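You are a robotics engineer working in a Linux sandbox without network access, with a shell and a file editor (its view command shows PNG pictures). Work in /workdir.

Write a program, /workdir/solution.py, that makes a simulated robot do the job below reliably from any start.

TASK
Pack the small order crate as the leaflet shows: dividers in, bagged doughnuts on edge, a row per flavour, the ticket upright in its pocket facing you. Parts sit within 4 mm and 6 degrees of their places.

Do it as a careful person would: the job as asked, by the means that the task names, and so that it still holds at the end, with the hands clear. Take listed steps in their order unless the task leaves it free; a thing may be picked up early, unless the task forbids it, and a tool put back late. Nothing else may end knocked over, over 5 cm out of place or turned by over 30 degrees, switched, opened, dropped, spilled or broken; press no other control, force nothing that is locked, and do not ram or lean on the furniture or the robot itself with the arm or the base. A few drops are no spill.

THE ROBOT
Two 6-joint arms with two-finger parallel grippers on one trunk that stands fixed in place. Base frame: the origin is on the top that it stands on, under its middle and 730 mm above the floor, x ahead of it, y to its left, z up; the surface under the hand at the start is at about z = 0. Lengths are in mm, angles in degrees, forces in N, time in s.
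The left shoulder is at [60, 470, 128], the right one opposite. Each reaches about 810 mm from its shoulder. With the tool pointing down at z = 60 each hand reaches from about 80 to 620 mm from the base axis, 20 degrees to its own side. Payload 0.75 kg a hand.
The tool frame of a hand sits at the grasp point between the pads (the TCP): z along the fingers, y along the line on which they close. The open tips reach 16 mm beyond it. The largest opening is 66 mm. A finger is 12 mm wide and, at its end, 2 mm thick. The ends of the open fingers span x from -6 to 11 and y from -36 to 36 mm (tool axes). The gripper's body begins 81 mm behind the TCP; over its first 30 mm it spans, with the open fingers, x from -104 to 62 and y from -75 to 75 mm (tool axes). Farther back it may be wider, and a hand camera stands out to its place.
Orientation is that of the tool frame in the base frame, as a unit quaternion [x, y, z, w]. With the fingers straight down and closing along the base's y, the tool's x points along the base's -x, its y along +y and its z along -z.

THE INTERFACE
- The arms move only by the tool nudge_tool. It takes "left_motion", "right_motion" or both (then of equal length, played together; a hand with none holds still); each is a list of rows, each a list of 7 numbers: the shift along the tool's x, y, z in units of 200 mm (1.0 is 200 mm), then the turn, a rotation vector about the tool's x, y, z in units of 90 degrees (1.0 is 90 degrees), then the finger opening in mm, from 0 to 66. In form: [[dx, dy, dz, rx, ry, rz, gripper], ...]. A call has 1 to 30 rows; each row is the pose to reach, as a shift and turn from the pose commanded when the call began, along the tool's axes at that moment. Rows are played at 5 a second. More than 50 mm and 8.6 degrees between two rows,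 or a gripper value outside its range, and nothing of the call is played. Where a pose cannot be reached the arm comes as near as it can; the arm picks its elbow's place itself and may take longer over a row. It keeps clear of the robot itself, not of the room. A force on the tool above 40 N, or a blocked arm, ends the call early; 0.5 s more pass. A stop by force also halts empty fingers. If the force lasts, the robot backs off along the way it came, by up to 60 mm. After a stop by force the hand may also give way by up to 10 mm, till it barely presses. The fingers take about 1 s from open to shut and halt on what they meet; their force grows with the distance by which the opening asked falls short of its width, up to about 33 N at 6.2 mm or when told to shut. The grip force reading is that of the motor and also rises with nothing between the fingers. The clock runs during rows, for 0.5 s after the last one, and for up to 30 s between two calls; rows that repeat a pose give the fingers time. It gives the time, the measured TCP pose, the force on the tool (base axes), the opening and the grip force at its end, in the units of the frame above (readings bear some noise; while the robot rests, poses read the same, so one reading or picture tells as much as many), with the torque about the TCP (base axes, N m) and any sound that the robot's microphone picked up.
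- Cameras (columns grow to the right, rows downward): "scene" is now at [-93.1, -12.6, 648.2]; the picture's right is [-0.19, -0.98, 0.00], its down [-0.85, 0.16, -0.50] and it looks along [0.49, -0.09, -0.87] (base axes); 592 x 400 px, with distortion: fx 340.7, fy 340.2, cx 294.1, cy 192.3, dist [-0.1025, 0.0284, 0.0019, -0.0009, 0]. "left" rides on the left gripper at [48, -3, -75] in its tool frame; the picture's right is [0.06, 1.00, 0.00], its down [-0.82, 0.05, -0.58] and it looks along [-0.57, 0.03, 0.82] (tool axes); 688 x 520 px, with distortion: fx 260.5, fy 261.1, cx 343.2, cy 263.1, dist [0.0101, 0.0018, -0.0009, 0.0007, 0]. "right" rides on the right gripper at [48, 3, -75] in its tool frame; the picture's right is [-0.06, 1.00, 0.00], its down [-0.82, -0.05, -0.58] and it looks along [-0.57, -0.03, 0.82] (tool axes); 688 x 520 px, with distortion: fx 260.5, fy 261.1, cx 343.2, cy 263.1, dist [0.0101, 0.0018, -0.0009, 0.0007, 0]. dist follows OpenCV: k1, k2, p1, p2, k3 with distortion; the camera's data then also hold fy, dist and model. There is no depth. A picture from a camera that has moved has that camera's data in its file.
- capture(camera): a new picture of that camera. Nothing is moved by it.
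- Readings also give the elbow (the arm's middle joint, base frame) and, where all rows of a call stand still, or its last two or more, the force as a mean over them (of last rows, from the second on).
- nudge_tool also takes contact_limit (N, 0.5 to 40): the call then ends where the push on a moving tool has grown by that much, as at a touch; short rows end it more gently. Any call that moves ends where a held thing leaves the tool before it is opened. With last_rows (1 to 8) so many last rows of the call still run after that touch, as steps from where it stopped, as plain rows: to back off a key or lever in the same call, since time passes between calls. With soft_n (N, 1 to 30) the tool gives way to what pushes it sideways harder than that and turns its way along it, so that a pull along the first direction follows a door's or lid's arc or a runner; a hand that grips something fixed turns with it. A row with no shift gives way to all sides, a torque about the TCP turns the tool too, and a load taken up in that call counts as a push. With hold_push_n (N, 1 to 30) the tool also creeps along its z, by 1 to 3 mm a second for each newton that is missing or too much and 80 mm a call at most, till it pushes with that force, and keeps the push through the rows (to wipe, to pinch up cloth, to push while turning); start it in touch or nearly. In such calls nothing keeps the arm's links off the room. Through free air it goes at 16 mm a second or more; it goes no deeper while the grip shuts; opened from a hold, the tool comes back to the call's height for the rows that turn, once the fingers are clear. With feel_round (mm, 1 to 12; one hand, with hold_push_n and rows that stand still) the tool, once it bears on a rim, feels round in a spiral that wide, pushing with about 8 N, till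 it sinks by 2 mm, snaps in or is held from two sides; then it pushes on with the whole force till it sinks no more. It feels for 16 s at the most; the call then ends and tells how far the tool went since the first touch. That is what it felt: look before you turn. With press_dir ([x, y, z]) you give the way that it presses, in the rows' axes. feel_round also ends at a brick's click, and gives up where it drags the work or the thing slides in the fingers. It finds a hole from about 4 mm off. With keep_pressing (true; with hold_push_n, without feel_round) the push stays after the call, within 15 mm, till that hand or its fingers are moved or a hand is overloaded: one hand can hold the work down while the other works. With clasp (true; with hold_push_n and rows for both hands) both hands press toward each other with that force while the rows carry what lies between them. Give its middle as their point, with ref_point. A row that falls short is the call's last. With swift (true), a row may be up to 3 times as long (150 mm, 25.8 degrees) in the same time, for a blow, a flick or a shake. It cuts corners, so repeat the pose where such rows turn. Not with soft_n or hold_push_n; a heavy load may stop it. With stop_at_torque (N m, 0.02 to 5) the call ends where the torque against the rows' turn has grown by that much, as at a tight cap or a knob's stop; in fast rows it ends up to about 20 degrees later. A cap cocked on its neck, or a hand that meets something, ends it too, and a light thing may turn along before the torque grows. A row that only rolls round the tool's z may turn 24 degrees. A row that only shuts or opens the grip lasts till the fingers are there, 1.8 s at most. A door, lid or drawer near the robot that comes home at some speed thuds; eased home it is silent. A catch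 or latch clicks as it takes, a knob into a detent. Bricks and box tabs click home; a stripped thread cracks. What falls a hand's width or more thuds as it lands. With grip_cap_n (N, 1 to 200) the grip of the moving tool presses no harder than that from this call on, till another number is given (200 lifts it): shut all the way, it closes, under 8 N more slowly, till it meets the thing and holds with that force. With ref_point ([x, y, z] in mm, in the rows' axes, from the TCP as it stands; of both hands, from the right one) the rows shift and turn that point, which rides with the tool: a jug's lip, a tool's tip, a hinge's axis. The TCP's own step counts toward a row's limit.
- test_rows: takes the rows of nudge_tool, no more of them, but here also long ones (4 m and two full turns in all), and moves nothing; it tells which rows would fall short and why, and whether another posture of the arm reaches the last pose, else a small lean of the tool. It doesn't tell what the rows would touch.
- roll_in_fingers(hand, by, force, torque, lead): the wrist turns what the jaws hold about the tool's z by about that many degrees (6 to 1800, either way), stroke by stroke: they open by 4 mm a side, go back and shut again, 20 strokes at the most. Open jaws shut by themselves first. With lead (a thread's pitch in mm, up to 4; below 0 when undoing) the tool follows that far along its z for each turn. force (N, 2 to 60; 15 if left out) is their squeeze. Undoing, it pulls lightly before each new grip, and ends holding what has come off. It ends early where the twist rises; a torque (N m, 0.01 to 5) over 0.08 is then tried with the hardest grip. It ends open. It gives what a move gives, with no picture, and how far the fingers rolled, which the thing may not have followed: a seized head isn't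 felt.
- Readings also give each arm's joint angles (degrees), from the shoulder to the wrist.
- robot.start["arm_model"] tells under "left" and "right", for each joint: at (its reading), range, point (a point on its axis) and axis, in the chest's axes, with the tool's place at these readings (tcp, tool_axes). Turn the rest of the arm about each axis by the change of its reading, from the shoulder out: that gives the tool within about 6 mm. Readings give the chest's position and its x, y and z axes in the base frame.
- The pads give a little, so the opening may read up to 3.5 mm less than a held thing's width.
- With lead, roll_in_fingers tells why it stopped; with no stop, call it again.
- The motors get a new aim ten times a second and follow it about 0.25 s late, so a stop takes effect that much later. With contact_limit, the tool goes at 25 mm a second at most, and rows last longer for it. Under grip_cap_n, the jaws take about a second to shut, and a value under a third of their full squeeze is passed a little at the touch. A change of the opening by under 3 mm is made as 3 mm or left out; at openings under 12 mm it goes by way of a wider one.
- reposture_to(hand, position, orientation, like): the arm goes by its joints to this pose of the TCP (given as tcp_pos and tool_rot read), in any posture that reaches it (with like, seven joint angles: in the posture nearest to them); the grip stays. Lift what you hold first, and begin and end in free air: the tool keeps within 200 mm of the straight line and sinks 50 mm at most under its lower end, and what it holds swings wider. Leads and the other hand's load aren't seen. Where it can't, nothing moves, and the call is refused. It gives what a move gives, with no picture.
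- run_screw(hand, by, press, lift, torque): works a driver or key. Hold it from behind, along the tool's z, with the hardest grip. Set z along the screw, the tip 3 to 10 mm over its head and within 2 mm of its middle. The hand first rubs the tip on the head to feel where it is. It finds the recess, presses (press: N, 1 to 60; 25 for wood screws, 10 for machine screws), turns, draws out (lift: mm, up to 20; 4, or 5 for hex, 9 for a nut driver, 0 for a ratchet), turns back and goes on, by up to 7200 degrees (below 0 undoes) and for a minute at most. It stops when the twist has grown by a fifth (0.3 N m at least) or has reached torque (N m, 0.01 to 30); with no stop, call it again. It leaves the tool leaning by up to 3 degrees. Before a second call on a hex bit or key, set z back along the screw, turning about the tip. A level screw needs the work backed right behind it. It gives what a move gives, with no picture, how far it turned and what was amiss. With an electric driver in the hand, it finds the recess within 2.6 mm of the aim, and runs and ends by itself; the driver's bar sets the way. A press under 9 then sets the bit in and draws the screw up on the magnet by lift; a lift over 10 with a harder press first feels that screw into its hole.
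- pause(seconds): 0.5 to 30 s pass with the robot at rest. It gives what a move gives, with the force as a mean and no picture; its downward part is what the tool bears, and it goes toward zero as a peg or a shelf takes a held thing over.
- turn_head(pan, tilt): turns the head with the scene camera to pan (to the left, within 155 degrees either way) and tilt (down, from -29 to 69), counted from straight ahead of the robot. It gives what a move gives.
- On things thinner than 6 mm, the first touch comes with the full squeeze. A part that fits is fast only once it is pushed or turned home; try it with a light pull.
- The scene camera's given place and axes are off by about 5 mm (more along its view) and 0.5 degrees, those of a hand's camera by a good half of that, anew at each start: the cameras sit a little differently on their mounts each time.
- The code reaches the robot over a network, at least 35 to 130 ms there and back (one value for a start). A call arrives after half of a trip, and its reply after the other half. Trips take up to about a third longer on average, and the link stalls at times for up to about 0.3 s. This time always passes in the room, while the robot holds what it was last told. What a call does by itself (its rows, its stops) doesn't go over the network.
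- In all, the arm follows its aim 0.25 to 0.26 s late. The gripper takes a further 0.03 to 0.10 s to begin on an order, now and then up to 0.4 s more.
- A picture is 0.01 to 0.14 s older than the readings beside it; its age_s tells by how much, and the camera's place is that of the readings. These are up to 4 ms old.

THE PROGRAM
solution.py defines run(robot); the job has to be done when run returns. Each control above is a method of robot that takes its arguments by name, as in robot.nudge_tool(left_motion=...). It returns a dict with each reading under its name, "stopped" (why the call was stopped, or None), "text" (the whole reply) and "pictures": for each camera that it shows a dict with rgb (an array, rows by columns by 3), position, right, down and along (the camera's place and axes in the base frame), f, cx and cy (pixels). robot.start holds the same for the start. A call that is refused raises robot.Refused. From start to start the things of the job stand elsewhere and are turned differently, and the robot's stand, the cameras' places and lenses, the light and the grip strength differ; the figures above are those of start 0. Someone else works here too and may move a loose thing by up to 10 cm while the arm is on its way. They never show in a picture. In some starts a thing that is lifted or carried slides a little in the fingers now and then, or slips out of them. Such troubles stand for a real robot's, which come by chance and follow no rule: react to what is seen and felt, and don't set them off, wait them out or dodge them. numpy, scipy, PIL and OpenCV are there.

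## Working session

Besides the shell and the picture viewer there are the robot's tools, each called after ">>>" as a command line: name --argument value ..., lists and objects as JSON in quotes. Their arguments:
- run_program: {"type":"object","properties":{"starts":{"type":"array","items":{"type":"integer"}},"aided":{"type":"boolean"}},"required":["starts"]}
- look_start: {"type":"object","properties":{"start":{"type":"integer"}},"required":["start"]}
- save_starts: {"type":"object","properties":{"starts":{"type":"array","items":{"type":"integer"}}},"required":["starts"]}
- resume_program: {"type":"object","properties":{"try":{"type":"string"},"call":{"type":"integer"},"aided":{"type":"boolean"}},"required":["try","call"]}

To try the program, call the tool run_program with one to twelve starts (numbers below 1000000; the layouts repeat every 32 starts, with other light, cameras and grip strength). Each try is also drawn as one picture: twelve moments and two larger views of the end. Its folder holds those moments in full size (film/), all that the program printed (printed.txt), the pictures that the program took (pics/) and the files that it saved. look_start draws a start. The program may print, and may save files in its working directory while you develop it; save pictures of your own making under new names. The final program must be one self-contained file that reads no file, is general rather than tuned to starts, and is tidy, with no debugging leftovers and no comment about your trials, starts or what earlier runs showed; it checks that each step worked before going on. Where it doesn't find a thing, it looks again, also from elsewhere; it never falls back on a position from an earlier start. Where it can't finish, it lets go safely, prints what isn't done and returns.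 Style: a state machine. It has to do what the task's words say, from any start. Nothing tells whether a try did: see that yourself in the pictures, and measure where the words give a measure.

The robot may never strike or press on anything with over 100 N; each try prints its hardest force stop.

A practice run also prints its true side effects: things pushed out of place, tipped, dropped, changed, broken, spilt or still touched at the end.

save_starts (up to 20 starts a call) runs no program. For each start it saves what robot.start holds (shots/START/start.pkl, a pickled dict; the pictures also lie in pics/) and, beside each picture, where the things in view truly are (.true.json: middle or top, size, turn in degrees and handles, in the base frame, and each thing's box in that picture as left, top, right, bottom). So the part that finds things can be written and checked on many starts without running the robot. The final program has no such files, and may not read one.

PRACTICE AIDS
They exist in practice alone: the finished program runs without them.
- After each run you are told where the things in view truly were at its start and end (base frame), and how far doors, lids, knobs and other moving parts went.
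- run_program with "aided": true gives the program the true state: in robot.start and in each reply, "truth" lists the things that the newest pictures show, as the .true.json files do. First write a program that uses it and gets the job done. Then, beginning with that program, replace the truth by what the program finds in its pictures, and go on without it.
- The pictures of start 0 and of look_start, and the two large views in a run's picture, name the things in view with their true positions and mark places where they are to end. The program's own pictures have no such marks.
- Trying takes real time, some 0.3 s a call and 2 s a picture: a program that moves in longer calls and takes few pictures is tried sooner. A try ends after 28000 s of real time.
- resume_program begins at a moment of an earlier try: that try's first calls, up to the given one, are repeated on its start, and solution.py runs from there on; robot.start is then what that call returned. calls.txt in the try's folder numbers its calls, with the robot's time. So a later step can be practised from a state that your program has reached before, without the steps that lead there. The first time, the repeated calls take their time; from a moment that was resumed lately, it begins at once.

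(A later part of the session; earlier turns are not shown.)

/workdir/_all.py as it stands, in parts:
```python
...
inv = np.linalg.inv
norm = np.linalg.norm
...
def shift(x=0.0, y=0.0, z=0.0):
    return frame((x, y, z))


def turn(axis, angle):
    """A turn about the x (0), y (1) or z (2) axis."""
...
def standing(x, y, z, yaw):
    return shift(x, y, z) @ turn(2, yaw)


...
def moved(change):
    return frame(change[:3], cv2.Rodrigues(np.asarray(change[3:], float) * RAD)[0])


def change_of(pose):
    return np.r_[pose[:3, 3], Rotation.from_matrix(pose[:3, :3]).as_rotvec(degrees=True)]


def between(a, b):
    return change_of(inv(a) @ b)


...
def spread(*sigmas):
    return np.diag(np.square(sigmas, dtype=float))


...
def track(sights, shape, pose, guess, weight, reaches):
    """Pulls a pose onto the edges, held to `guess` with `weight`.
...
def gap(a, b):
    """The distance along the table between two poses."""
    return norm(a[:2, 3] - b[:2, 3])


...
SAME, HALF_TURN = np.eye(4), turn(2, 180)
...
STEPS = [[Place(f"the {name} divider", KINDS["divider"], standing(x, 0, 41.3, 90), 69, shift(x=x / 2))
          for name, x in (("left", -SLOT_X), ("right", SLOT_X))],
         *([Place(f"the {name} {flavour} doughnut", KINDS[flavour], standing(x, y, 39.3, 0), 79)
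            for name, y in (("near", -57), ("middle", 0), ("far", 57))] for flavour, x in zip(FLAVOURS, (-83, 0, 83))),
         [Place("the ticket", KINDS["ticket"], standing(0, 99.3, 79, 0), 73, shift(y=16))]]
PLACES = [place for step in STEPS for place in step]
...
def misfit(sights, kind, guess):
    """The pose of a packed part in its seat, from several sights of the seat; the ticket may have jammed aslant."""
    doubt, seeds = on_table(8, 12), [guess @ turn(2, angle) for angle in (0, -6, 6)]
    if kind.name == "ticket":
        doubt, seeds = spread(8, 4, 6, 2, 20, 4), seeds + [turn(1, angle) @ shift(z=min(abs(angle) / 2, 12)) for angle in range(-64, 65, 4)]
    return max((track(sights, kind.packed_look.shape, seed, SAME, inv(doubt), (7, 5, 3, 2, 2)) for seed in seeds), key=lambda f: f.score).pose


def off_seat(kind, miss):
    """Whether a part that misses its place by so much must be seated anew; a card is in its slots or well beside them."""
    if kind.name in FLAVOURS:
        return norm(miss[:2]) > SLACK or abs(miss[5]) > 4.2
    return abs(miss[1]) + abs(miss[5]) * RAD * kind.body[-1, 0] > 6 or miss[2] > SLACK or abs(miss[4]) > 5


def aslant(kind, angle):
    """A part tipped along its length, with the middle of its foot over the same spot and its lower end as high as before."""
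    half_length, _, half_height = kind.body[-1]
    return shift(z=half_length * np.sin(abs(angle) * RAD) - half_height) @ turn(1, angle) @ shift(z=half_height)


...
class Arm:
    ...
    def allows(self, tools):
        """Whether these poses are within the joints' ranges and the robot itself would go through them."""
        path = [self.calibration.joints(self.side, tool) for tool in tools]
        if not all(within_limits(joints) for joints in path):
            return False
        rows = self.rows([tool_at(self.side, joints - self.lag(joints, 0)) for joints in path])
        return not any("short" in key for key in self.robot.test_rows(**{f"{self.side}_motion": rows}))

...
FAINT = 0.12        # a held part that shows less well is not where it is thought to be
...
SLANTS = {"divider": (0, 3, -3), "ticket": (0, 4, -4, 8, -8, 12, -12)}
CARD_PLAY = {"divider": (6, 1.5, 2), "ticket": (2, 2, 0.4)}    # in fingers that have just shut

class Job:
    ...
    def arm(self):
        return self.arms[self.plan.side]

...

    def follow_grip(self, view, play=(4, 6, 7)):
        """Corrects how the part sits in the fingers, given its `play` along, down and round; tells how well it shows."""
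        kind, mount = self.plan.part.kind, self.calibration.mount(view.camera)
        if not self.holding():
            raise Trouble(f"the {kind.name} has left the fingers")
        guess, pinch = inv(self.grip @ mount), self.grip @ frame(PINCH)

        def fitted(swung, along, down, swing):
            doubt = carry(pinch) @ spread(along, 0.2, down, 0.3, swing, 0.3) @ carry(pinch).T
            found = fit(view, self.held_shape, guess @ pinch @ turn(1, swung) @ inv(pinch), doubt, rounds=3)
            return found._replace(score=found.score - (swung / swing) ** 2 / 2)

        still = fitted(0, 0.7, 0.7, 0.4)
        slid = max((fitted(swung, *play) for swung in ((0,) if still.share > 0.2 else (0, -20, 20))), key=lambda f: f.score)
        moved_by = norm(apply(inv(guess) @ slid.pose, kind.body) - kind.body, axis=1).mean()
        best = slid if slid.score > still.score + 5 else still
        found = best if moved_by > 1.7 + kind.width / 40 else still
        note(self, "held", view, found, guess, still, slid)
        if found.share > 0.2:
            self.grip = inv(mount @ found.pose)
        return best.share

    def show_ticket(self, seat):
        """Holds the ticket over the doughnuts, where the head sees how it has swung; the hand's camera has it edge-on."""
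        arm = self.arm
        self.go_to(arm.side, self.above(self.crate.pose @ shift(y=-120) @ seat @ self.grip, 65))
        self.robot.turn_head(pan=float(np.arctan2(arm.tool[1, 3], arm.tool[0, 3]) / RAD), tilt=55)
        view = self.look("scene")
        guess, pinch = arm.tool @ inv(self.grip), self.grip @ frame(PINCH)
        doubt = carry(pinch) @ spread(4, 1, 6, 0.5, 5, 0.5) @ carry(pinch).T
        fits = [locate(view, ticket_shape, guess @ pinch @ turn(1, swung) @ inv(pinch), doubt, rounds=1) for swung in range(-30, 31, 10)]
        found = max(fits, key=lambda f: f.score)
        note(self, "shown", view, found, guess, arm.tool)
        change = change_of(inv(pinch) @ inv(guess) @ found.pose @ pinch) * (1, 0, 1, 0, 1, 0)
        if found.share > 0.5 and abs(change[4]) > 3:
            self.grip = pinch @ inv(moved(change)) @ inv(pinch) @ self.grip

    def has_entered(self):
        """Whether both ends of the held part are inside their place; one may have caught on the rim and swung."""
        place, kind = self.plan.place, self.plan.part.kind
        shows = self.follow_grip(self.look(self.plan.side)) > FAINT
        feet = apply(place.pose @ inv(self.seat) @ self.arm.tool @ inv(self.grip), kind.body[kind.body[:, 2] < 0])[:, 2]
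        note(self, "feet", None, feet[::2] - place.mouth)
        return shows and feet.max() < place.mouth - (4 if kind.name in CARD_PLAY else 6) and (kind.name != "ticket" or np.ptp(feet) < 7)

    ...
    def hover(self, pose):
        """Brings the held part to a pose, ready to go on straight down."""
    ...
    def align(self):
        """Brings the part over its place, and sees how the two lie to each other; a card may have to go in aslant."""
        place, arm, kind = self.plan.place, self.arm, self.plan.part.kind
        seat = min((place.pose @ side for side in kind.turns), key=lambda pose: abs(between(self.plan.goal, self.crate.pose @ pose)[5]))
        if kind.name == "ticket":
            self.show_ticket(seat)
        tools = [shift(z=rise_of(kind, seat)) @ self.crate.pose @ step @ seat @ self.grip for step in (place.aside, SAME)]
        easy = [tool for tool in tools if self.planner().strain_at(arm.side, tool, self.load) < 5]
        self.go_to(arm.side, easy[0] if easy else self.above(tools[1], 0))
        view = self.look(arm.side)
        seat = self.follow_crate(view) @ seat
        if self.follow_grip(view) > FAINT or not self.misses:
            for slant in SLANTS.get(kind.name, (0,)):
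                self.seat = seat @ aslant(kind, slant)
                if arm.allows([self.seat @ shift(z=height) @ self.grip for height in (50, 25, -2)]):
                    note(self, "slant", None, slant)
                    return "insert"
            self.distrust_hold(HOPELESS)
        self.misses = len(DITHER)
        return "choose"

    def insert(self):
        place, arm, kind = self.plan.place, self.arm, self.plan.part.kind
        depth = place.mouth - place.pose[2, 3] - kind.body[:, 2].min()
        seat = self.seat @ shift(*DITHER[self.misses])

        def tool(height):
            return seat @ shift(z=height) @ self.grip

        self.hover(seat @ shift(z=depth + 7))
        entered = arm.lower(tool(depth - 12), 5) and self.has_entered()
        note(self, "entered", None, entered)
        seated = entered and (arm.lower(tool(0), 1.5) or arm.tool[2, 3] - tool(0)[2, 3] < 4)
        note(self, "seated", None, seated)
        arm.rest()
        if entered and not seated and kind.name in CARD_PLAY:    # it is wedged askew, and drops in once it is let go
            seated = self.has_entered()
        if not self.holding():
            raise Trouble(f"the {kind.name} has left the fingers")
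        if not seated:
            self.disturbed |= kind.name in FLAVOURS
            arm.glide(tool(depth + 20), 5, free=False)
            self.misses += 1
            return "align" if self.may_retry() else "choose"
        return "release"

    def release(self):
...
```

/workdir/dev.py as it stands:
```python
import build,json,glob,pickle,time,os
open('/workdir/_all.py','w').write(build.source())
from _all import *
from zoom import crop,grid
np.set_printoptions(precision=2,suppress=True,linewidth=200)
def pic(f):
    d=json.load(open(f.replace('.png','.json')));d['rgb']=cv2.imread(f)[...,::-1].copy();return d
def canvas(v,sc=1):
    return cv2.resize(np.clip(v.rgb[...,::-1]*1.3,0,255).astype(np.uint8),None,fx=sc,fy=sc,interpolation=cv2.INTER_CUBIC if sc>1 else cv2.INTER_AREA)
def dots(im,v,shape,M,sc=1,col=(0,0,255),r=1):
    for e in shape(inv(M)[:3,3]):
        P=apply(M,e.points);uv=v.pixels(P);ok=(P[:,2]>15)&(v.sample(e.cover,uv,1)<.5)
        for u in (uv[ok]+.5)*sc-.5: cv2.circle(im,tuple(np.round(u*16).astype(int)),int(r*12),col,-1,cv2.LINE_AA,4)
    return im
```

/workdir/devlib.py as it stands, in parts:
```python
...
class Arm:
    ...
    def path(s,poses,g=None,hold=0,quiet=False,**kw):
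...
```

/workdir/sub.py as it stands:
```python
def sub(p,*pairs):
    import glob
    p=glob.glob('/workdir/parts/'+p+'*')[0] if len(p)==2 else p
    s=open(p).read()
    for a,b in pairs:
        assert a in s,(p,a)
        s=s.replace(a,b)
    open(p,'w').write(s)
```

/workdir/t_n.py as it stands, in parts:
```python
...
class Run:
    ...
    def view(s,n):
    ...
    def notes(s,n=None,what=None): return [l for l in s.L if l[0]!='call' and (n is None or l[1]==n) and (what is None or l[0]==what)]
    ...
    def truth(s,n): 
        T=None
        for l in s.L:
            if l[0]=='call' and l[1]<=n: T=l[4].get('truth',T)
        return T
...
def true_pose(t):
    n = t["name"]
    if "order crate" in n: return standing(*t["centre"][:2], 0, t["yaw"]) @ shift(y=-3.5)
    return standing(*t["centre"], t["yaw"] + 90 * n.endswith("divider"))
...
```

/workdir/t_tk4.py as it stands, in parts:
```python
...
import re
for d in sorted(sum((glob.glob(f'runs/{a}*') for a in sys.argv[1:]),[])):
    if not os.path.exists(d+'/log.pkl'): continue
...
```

View /workdir/pics/a.png

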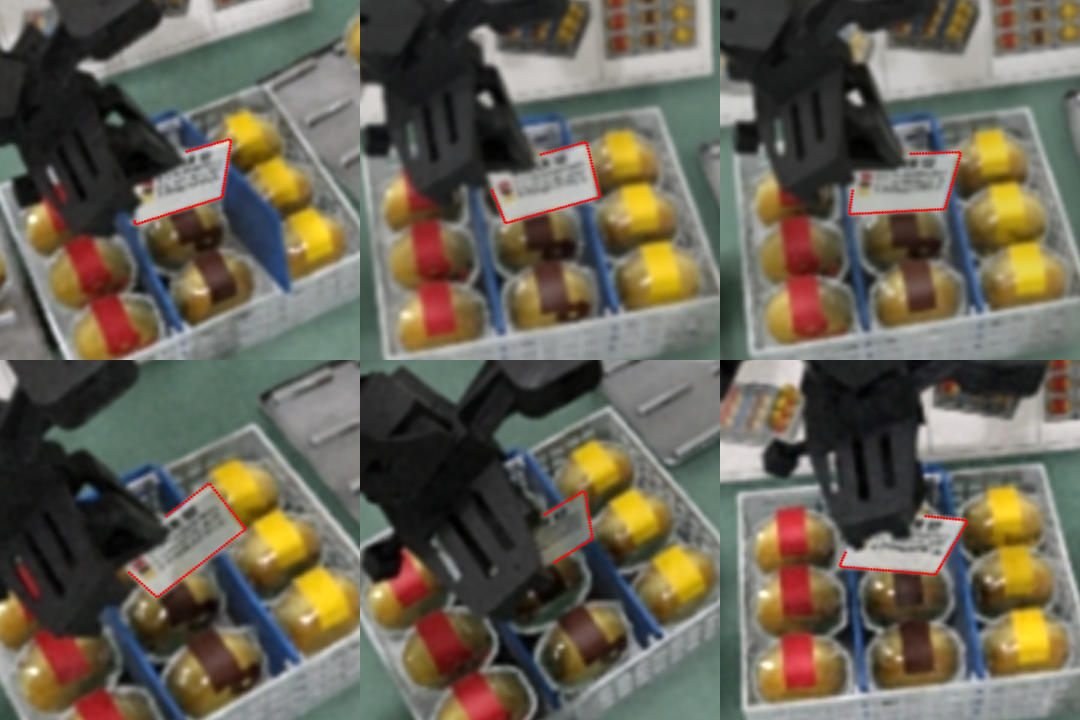

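```bash
cd /workdir && export OMP_NUM_THREADS=1 OPENBLAS_NUM_THREADS=1; python - <<'E'
from sub import sub
sub('p8',('''    def show_ticket(self, seat):
        """Holds the ticket over the doughnuts, where the head sees how it has swung; the hand's camera has it edge-on."""''',
'''    def see_swing(self, seat):
        """Holds the ticket over the doughnuts, where the head sees how it has swung; tells whether it did.

        The hand's camera has the ticket edge-on and cannot tell a swing from a shift.
        """'''),
('''        change = change_of(inv(pinch) @ inv(guess) @ found.pose @ pinch) * (1, 0, 1, 0, 1, 0)
        if found.share > 0.5 and abs(change[4]) > 3:
            self.grip = pinch @ inv(moved(change)) @ inv(pinch) @ self.grip
''','''        swung = between(guess @ pinch, found.pose @ pinch)[4]
        if found.share > 0.5 and abs(swung) > 2.5:
            self.grip = pinch @ turn(1, -swung) @ inv(pinch) @ self.grip
        return found.share > 0.5
'''),
('''        if kind.name == "ticket":
            self.show_ticket(seat)
''','''        play = (*PLAY[:2], 1.5) if kind.name == "ticket" and self.see_swing(seat) else PLAY
'''),
('''        if self.follow_grip(view) > FAINT or not self.misses:''','''        if self.follow_grip(view, play) > FAINT or not self.misses:'''),
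('''    def follow_grip(self, view, play=(4, 6, 7)):
        """Corrects how the part sits in the fingers, given its `play` along, down and round; tells how well it shows."""''',
'''    def follow_grip(self, view, play=PLAY):
        """Corrects how the part sits in the fingers; tells how well it shows."""'''),
('''CARD_PLAY = {''','''PLAY = (4, 6, 7)    # how far a part may have slid in the fingers: along, down and round
CARD_PLAY = {'''),
('''                if arm.allows([self.seat @ shift(z=height) @ self.grip for height in (50, 25, -2)]):''',
'''                if arm.allows([shift(z=height) @ self.seat @ self.grip for height in (50, 25, -2)]):'''),
('''            return seat @ shift(z=height) @ self.grip

        self.hover(seat @ shift(z=depth + 7))''','''            return shift(z=height) @ seat @ self.grip

        self.hover(shift(z=depth + 7) @ seat)'''),
('''        return shows and feet.max() < place.mouth - (4 if kind.name in CARD_PLAY else 6) and (kind.name != "ticket" or np.ptp(feet) < 7)''',
'''        if kind.name in CARD_PLAY:
            return shows and feet.max() < place.mouth - 4 and np.ptp(feet) < kind.body[-1, 0] / 5
        return shows and feet.max() < place.mouth - 6'''),
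('''            seated = self.has_entered()
''','''            seated = self.disturbed = self.has_entered()
'''),
('''                    return "release"
                self.grip, traces''','''                    self.disturbed = True
                    return "release"
                self.grip, traces'''))
sub('p6',('''from several sights of the seat; the ticket may have jammed aslant."""''','''from several sights of the seat; a card may have jammed aslant."""'''),
('''    return max((track(sights''','''    if kind.name == "divider":
        doubt, seeds = spread(8, 3, 10, 1, 10, 2), seeds + [shift(z=height) @ aslant(kind, angle) for angle in range(-27, 28, 3) for height in (0, 20)]
    return max((track(sights'''),
('standing(0, 99.3, 79, 0)','standing(0, 99, 79, 0)'))
E
cat t_insp.py | head -40
```

```text
from t_n import *
import re
rows=[]
for d in sorted(glob.glob('runs/0[3-9]*')):
    if not os.path.exists(d+'/log.pkl') or not os.path.exists(d+'/notes.txt'): continue
    txt=open(d+'/notes.txt').read()
    ms=re.findall(r'\[(\d+)\] misfit \[(.*?)\]\n\[\d+\] check (the [a-z ]+?) \d',txt)
    if not ms: continue
    try: L=pickle.load(open(d+'/log.pkl','rb'))
    except Exception: continue
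    calls=[l for l in L if l[0]=='call']
    for n,v,name in ms:
        n=int(n); place=[p for p in PLACES if p.name==name][0]
        if place.kind.name not in FLAVOURS: continue
        T=[l[4]['truth'] for l in calls if l[1]==n and l[4].get('truth')]
        if not T: continue
        T=T[0]
        C=[true_pose(t) for t in T if 'order crate' in t['name']]
        D=[t for t in T if place.kind.name+' doughnut' in t['name']]
        if not C or not D: continue
        t=min(D,key=lambda t:gap(true_pose(t),C[0]@place.pose)); e=inv(C[0]@place.pose)@true_pose(t)
        m=np.array(v.split(),float)
        if norm(e[:2,3])>12: continue
        rows.append((m[0],m[1],m[5],e[0,3],e[1,3],wrap(yaw_of(e),180),t['tilt'],e[2,3],PLACES.index(place)))
R=np.array(rows); print(len(R))
print('true mean',R[:,3:8].mean(0),'sd',R[:,3:8].std(0))
E=R[:,:3]-R[:,3:6]; print('meas err mean',E.mean(0).round(2).tolist(),'sd',E.std(0).round(2).tolist())
for k in range(2,11): s=R[:,8]==k; print(PLACES[k].name,s.sum(),'true',R[s,3:6].mean(0),R[s,3:6].std(0),'err',E[s].mean(0),E[s].std(0))
tn=norm(R[:,[3,4,7]],axis=1); mn=norm(R[:,:2],axis=1)
for lo,hi in((0,1.5),(1.5,2),(2,2.5),(2.5,2.8),(2.8,3.1),(3.1,3.4),(3.4,9)):
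    s=(mn>=lo)&(mn<hi); print(lo,hi,s.sum(),np.sort(tn[s])[-6:])
print('yaw',np.sort(abs(R[:,5]))[-10:], 'tilt',np.sort(R[:,6])[-6:])
```

```bash
cd /workdir && export OMP_NUM_THREADS=1 OPENBLAS_NUM_THREADS=1; python - <<'E'
from sub import sub
sub('p8',('''        if entered and not seated and kind.name in CARD_PLAY:    # it is wedged askew, and drops in once it is let go
            seated = self.disturbed = self.has_entered()
''','''        if entered and not seated and kind.name in CARD_PLAY:    # wedged askew, it drops in once it is let go
            seated, self.disturbed = self.has_entered(), True
'''))
E
cat > t_dvm.py <<'E'
from t_n import *
import re,time
rows=[]
for d in sorted(sum((glob.glob(f'runs/{a}*') for a in sys.argv[1:]),[])):
    if not os.path.exists(d+'/log.pkl'): continue
    R=Run(d[5:]);txt=open(d+'/notes.txt').read()
    for n in sorted(set(int(x) for x in re.findall(r'\[(\d+)\] misfit',txt))):
        caps=[c for c in R.files if c<=n][-2:]
        cr=[l for l in R.notes(n,'crate')]
        # the crate notes of both views carry the number of the last call
        views=[];groups=[]
        for l in cr:
            if groups and norm(groups[-1][-1][3][:3,3]-l[3][:3,3])<8: groups[-1].append(l)
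            else: groups.append([l])
        if len(groups)!=2: continue
        views=[R.view(c) for c in caps];T=R.truth(n);C=[true_pose(t) for t in T if 'order crate' in t['name']]
        for place in STEPS[0]:
            if f'[{n}] check {place.name}' not in txt: continue
            t0=time.time();m=change_of(misfit([(v,g[-1][5][0]@place.pose) for v,g in zip(views,groups)],place.kind,SAME))
            D=[t for t in T if t['name']=='crate divider'];t=min(D,key=lambda t:gap(true_pose(t),C[0]@place.pose)) if D and C else dict(centre=[0,0,0],tilt=-1)
            rows.append(m)
            if off_seat(place.kind,m) or t['tilt']>2 or abs(m[2])>2.5 or abs(m[4])>2: print(d[5:],n,place.name,m.round(1),off_seat(place.kind,m),t['centre'][2],t['tilt'])
print(len(rows),np.median(rows,0),np.percentile(np.abs(rows),90,0),time.time()-t0)
E
python t_dvm.py 053 054 055 056
```

```text
053_start216 404 the left divider [ 0.6  0.8 -2.8 -0.1  0.3  0.1] False 42.0 0
053_start228 482 the left divider [-0.9  1.9 -5.1 -0.2  1.4  0.5] False 42.0 0
053_start240 166 the left divider [ 3.8  4.4 -7.8  1.6  0.8  0.4] False 42.0 0
053_start243 653 the left divider [ 0.   1.3 -4.4 -0.1  0.9  0.6] False 42.0 0
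054_start122 156 the left divider [ -0.9   4.4 -10.1   1.6   0.2   0.1] False 42.0 0
054_start122 156 the right divider [ 0.8  0.8 -2.2  1.  -2.3 -0.1] False 42.0 0
054_start143 129 the left divider [-1.5  3.3 -7.9  1.4  0.6  0.3] False 42.0 0
054_start185 128 the left divider [-1.6  4.3 -9.3  1.5  0.4  0.2] False 42.0 0
054_start220 147 the left divider [ 0.7  1.2 -2.6  1.4  0.5  0.3] False 42.0 0
054_start233 162 the left divider [ 3.8  3.7 -8.1  1.4  0.4  0.2] False 42.0 0
054_start233 197 the left divider [-1.3  3.3 -6.8  1.5  1.7  0.8] False 42.0 0
054_start233 197 the right divider [ 0.9  1.5 -0.1  2.3  2.4  0.1] False 42.0 0
055_start122 275 the left divider [-0.7  3.8 -7.6  1.7  0.7  0.4] False 42.0 0
055_start185 205 the left divider [-1.1  3.8 -8.6  1.7  1.1  0.5] False 42.0 0
055_start196 399 the left divider [ 4.8  3.4 -7.9  1.5  1.2  0.4] False 42.0 0
055_start220 255 the left divider [ 0.2  1.2 -1.3  1.3  2.1  0.7] False 42.0 0
055_start220 255 the right divider [ 0.5 -0.3  1.9 -1.2  2.6 -0.3] False 42.0 0
056_start260 265 the left divider [-1.1  2.7 -5.   1.2  0.5  0.3] False 42.0 0
056_start260 265 the right divider [-3.2 -3.4 -0.8 -0.8  1.9  1.4] False 74.0 24
056_start260 298 the left divider [ 3.9  4.1 -9.3  0.9  0.1  0.1] False 42.0 0
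056_start260 298 the right divider [-5.1 -2.9  1.6 -0.1  0.4  1.2] False 74.0 24
056_start260 360 the left divider [-1.1  2.1 -3.4  1.2  1.3  0.7] False 42.0 0
056_start260 360 the right divider [-3.5 -3.1 -0.7 -0.5  0.9  1.3] False 74.0 24
056_start260 633 the right divider [-8.5 -0.4  7.6  0.3 -0.7  0.2] True 74.0 23
58 [ 0.48  1.06 -1.68  1.2   0.18  0.04] [3.8  3.7  7.88 1.96 1.89 0.63] 0.6773474216461182
```

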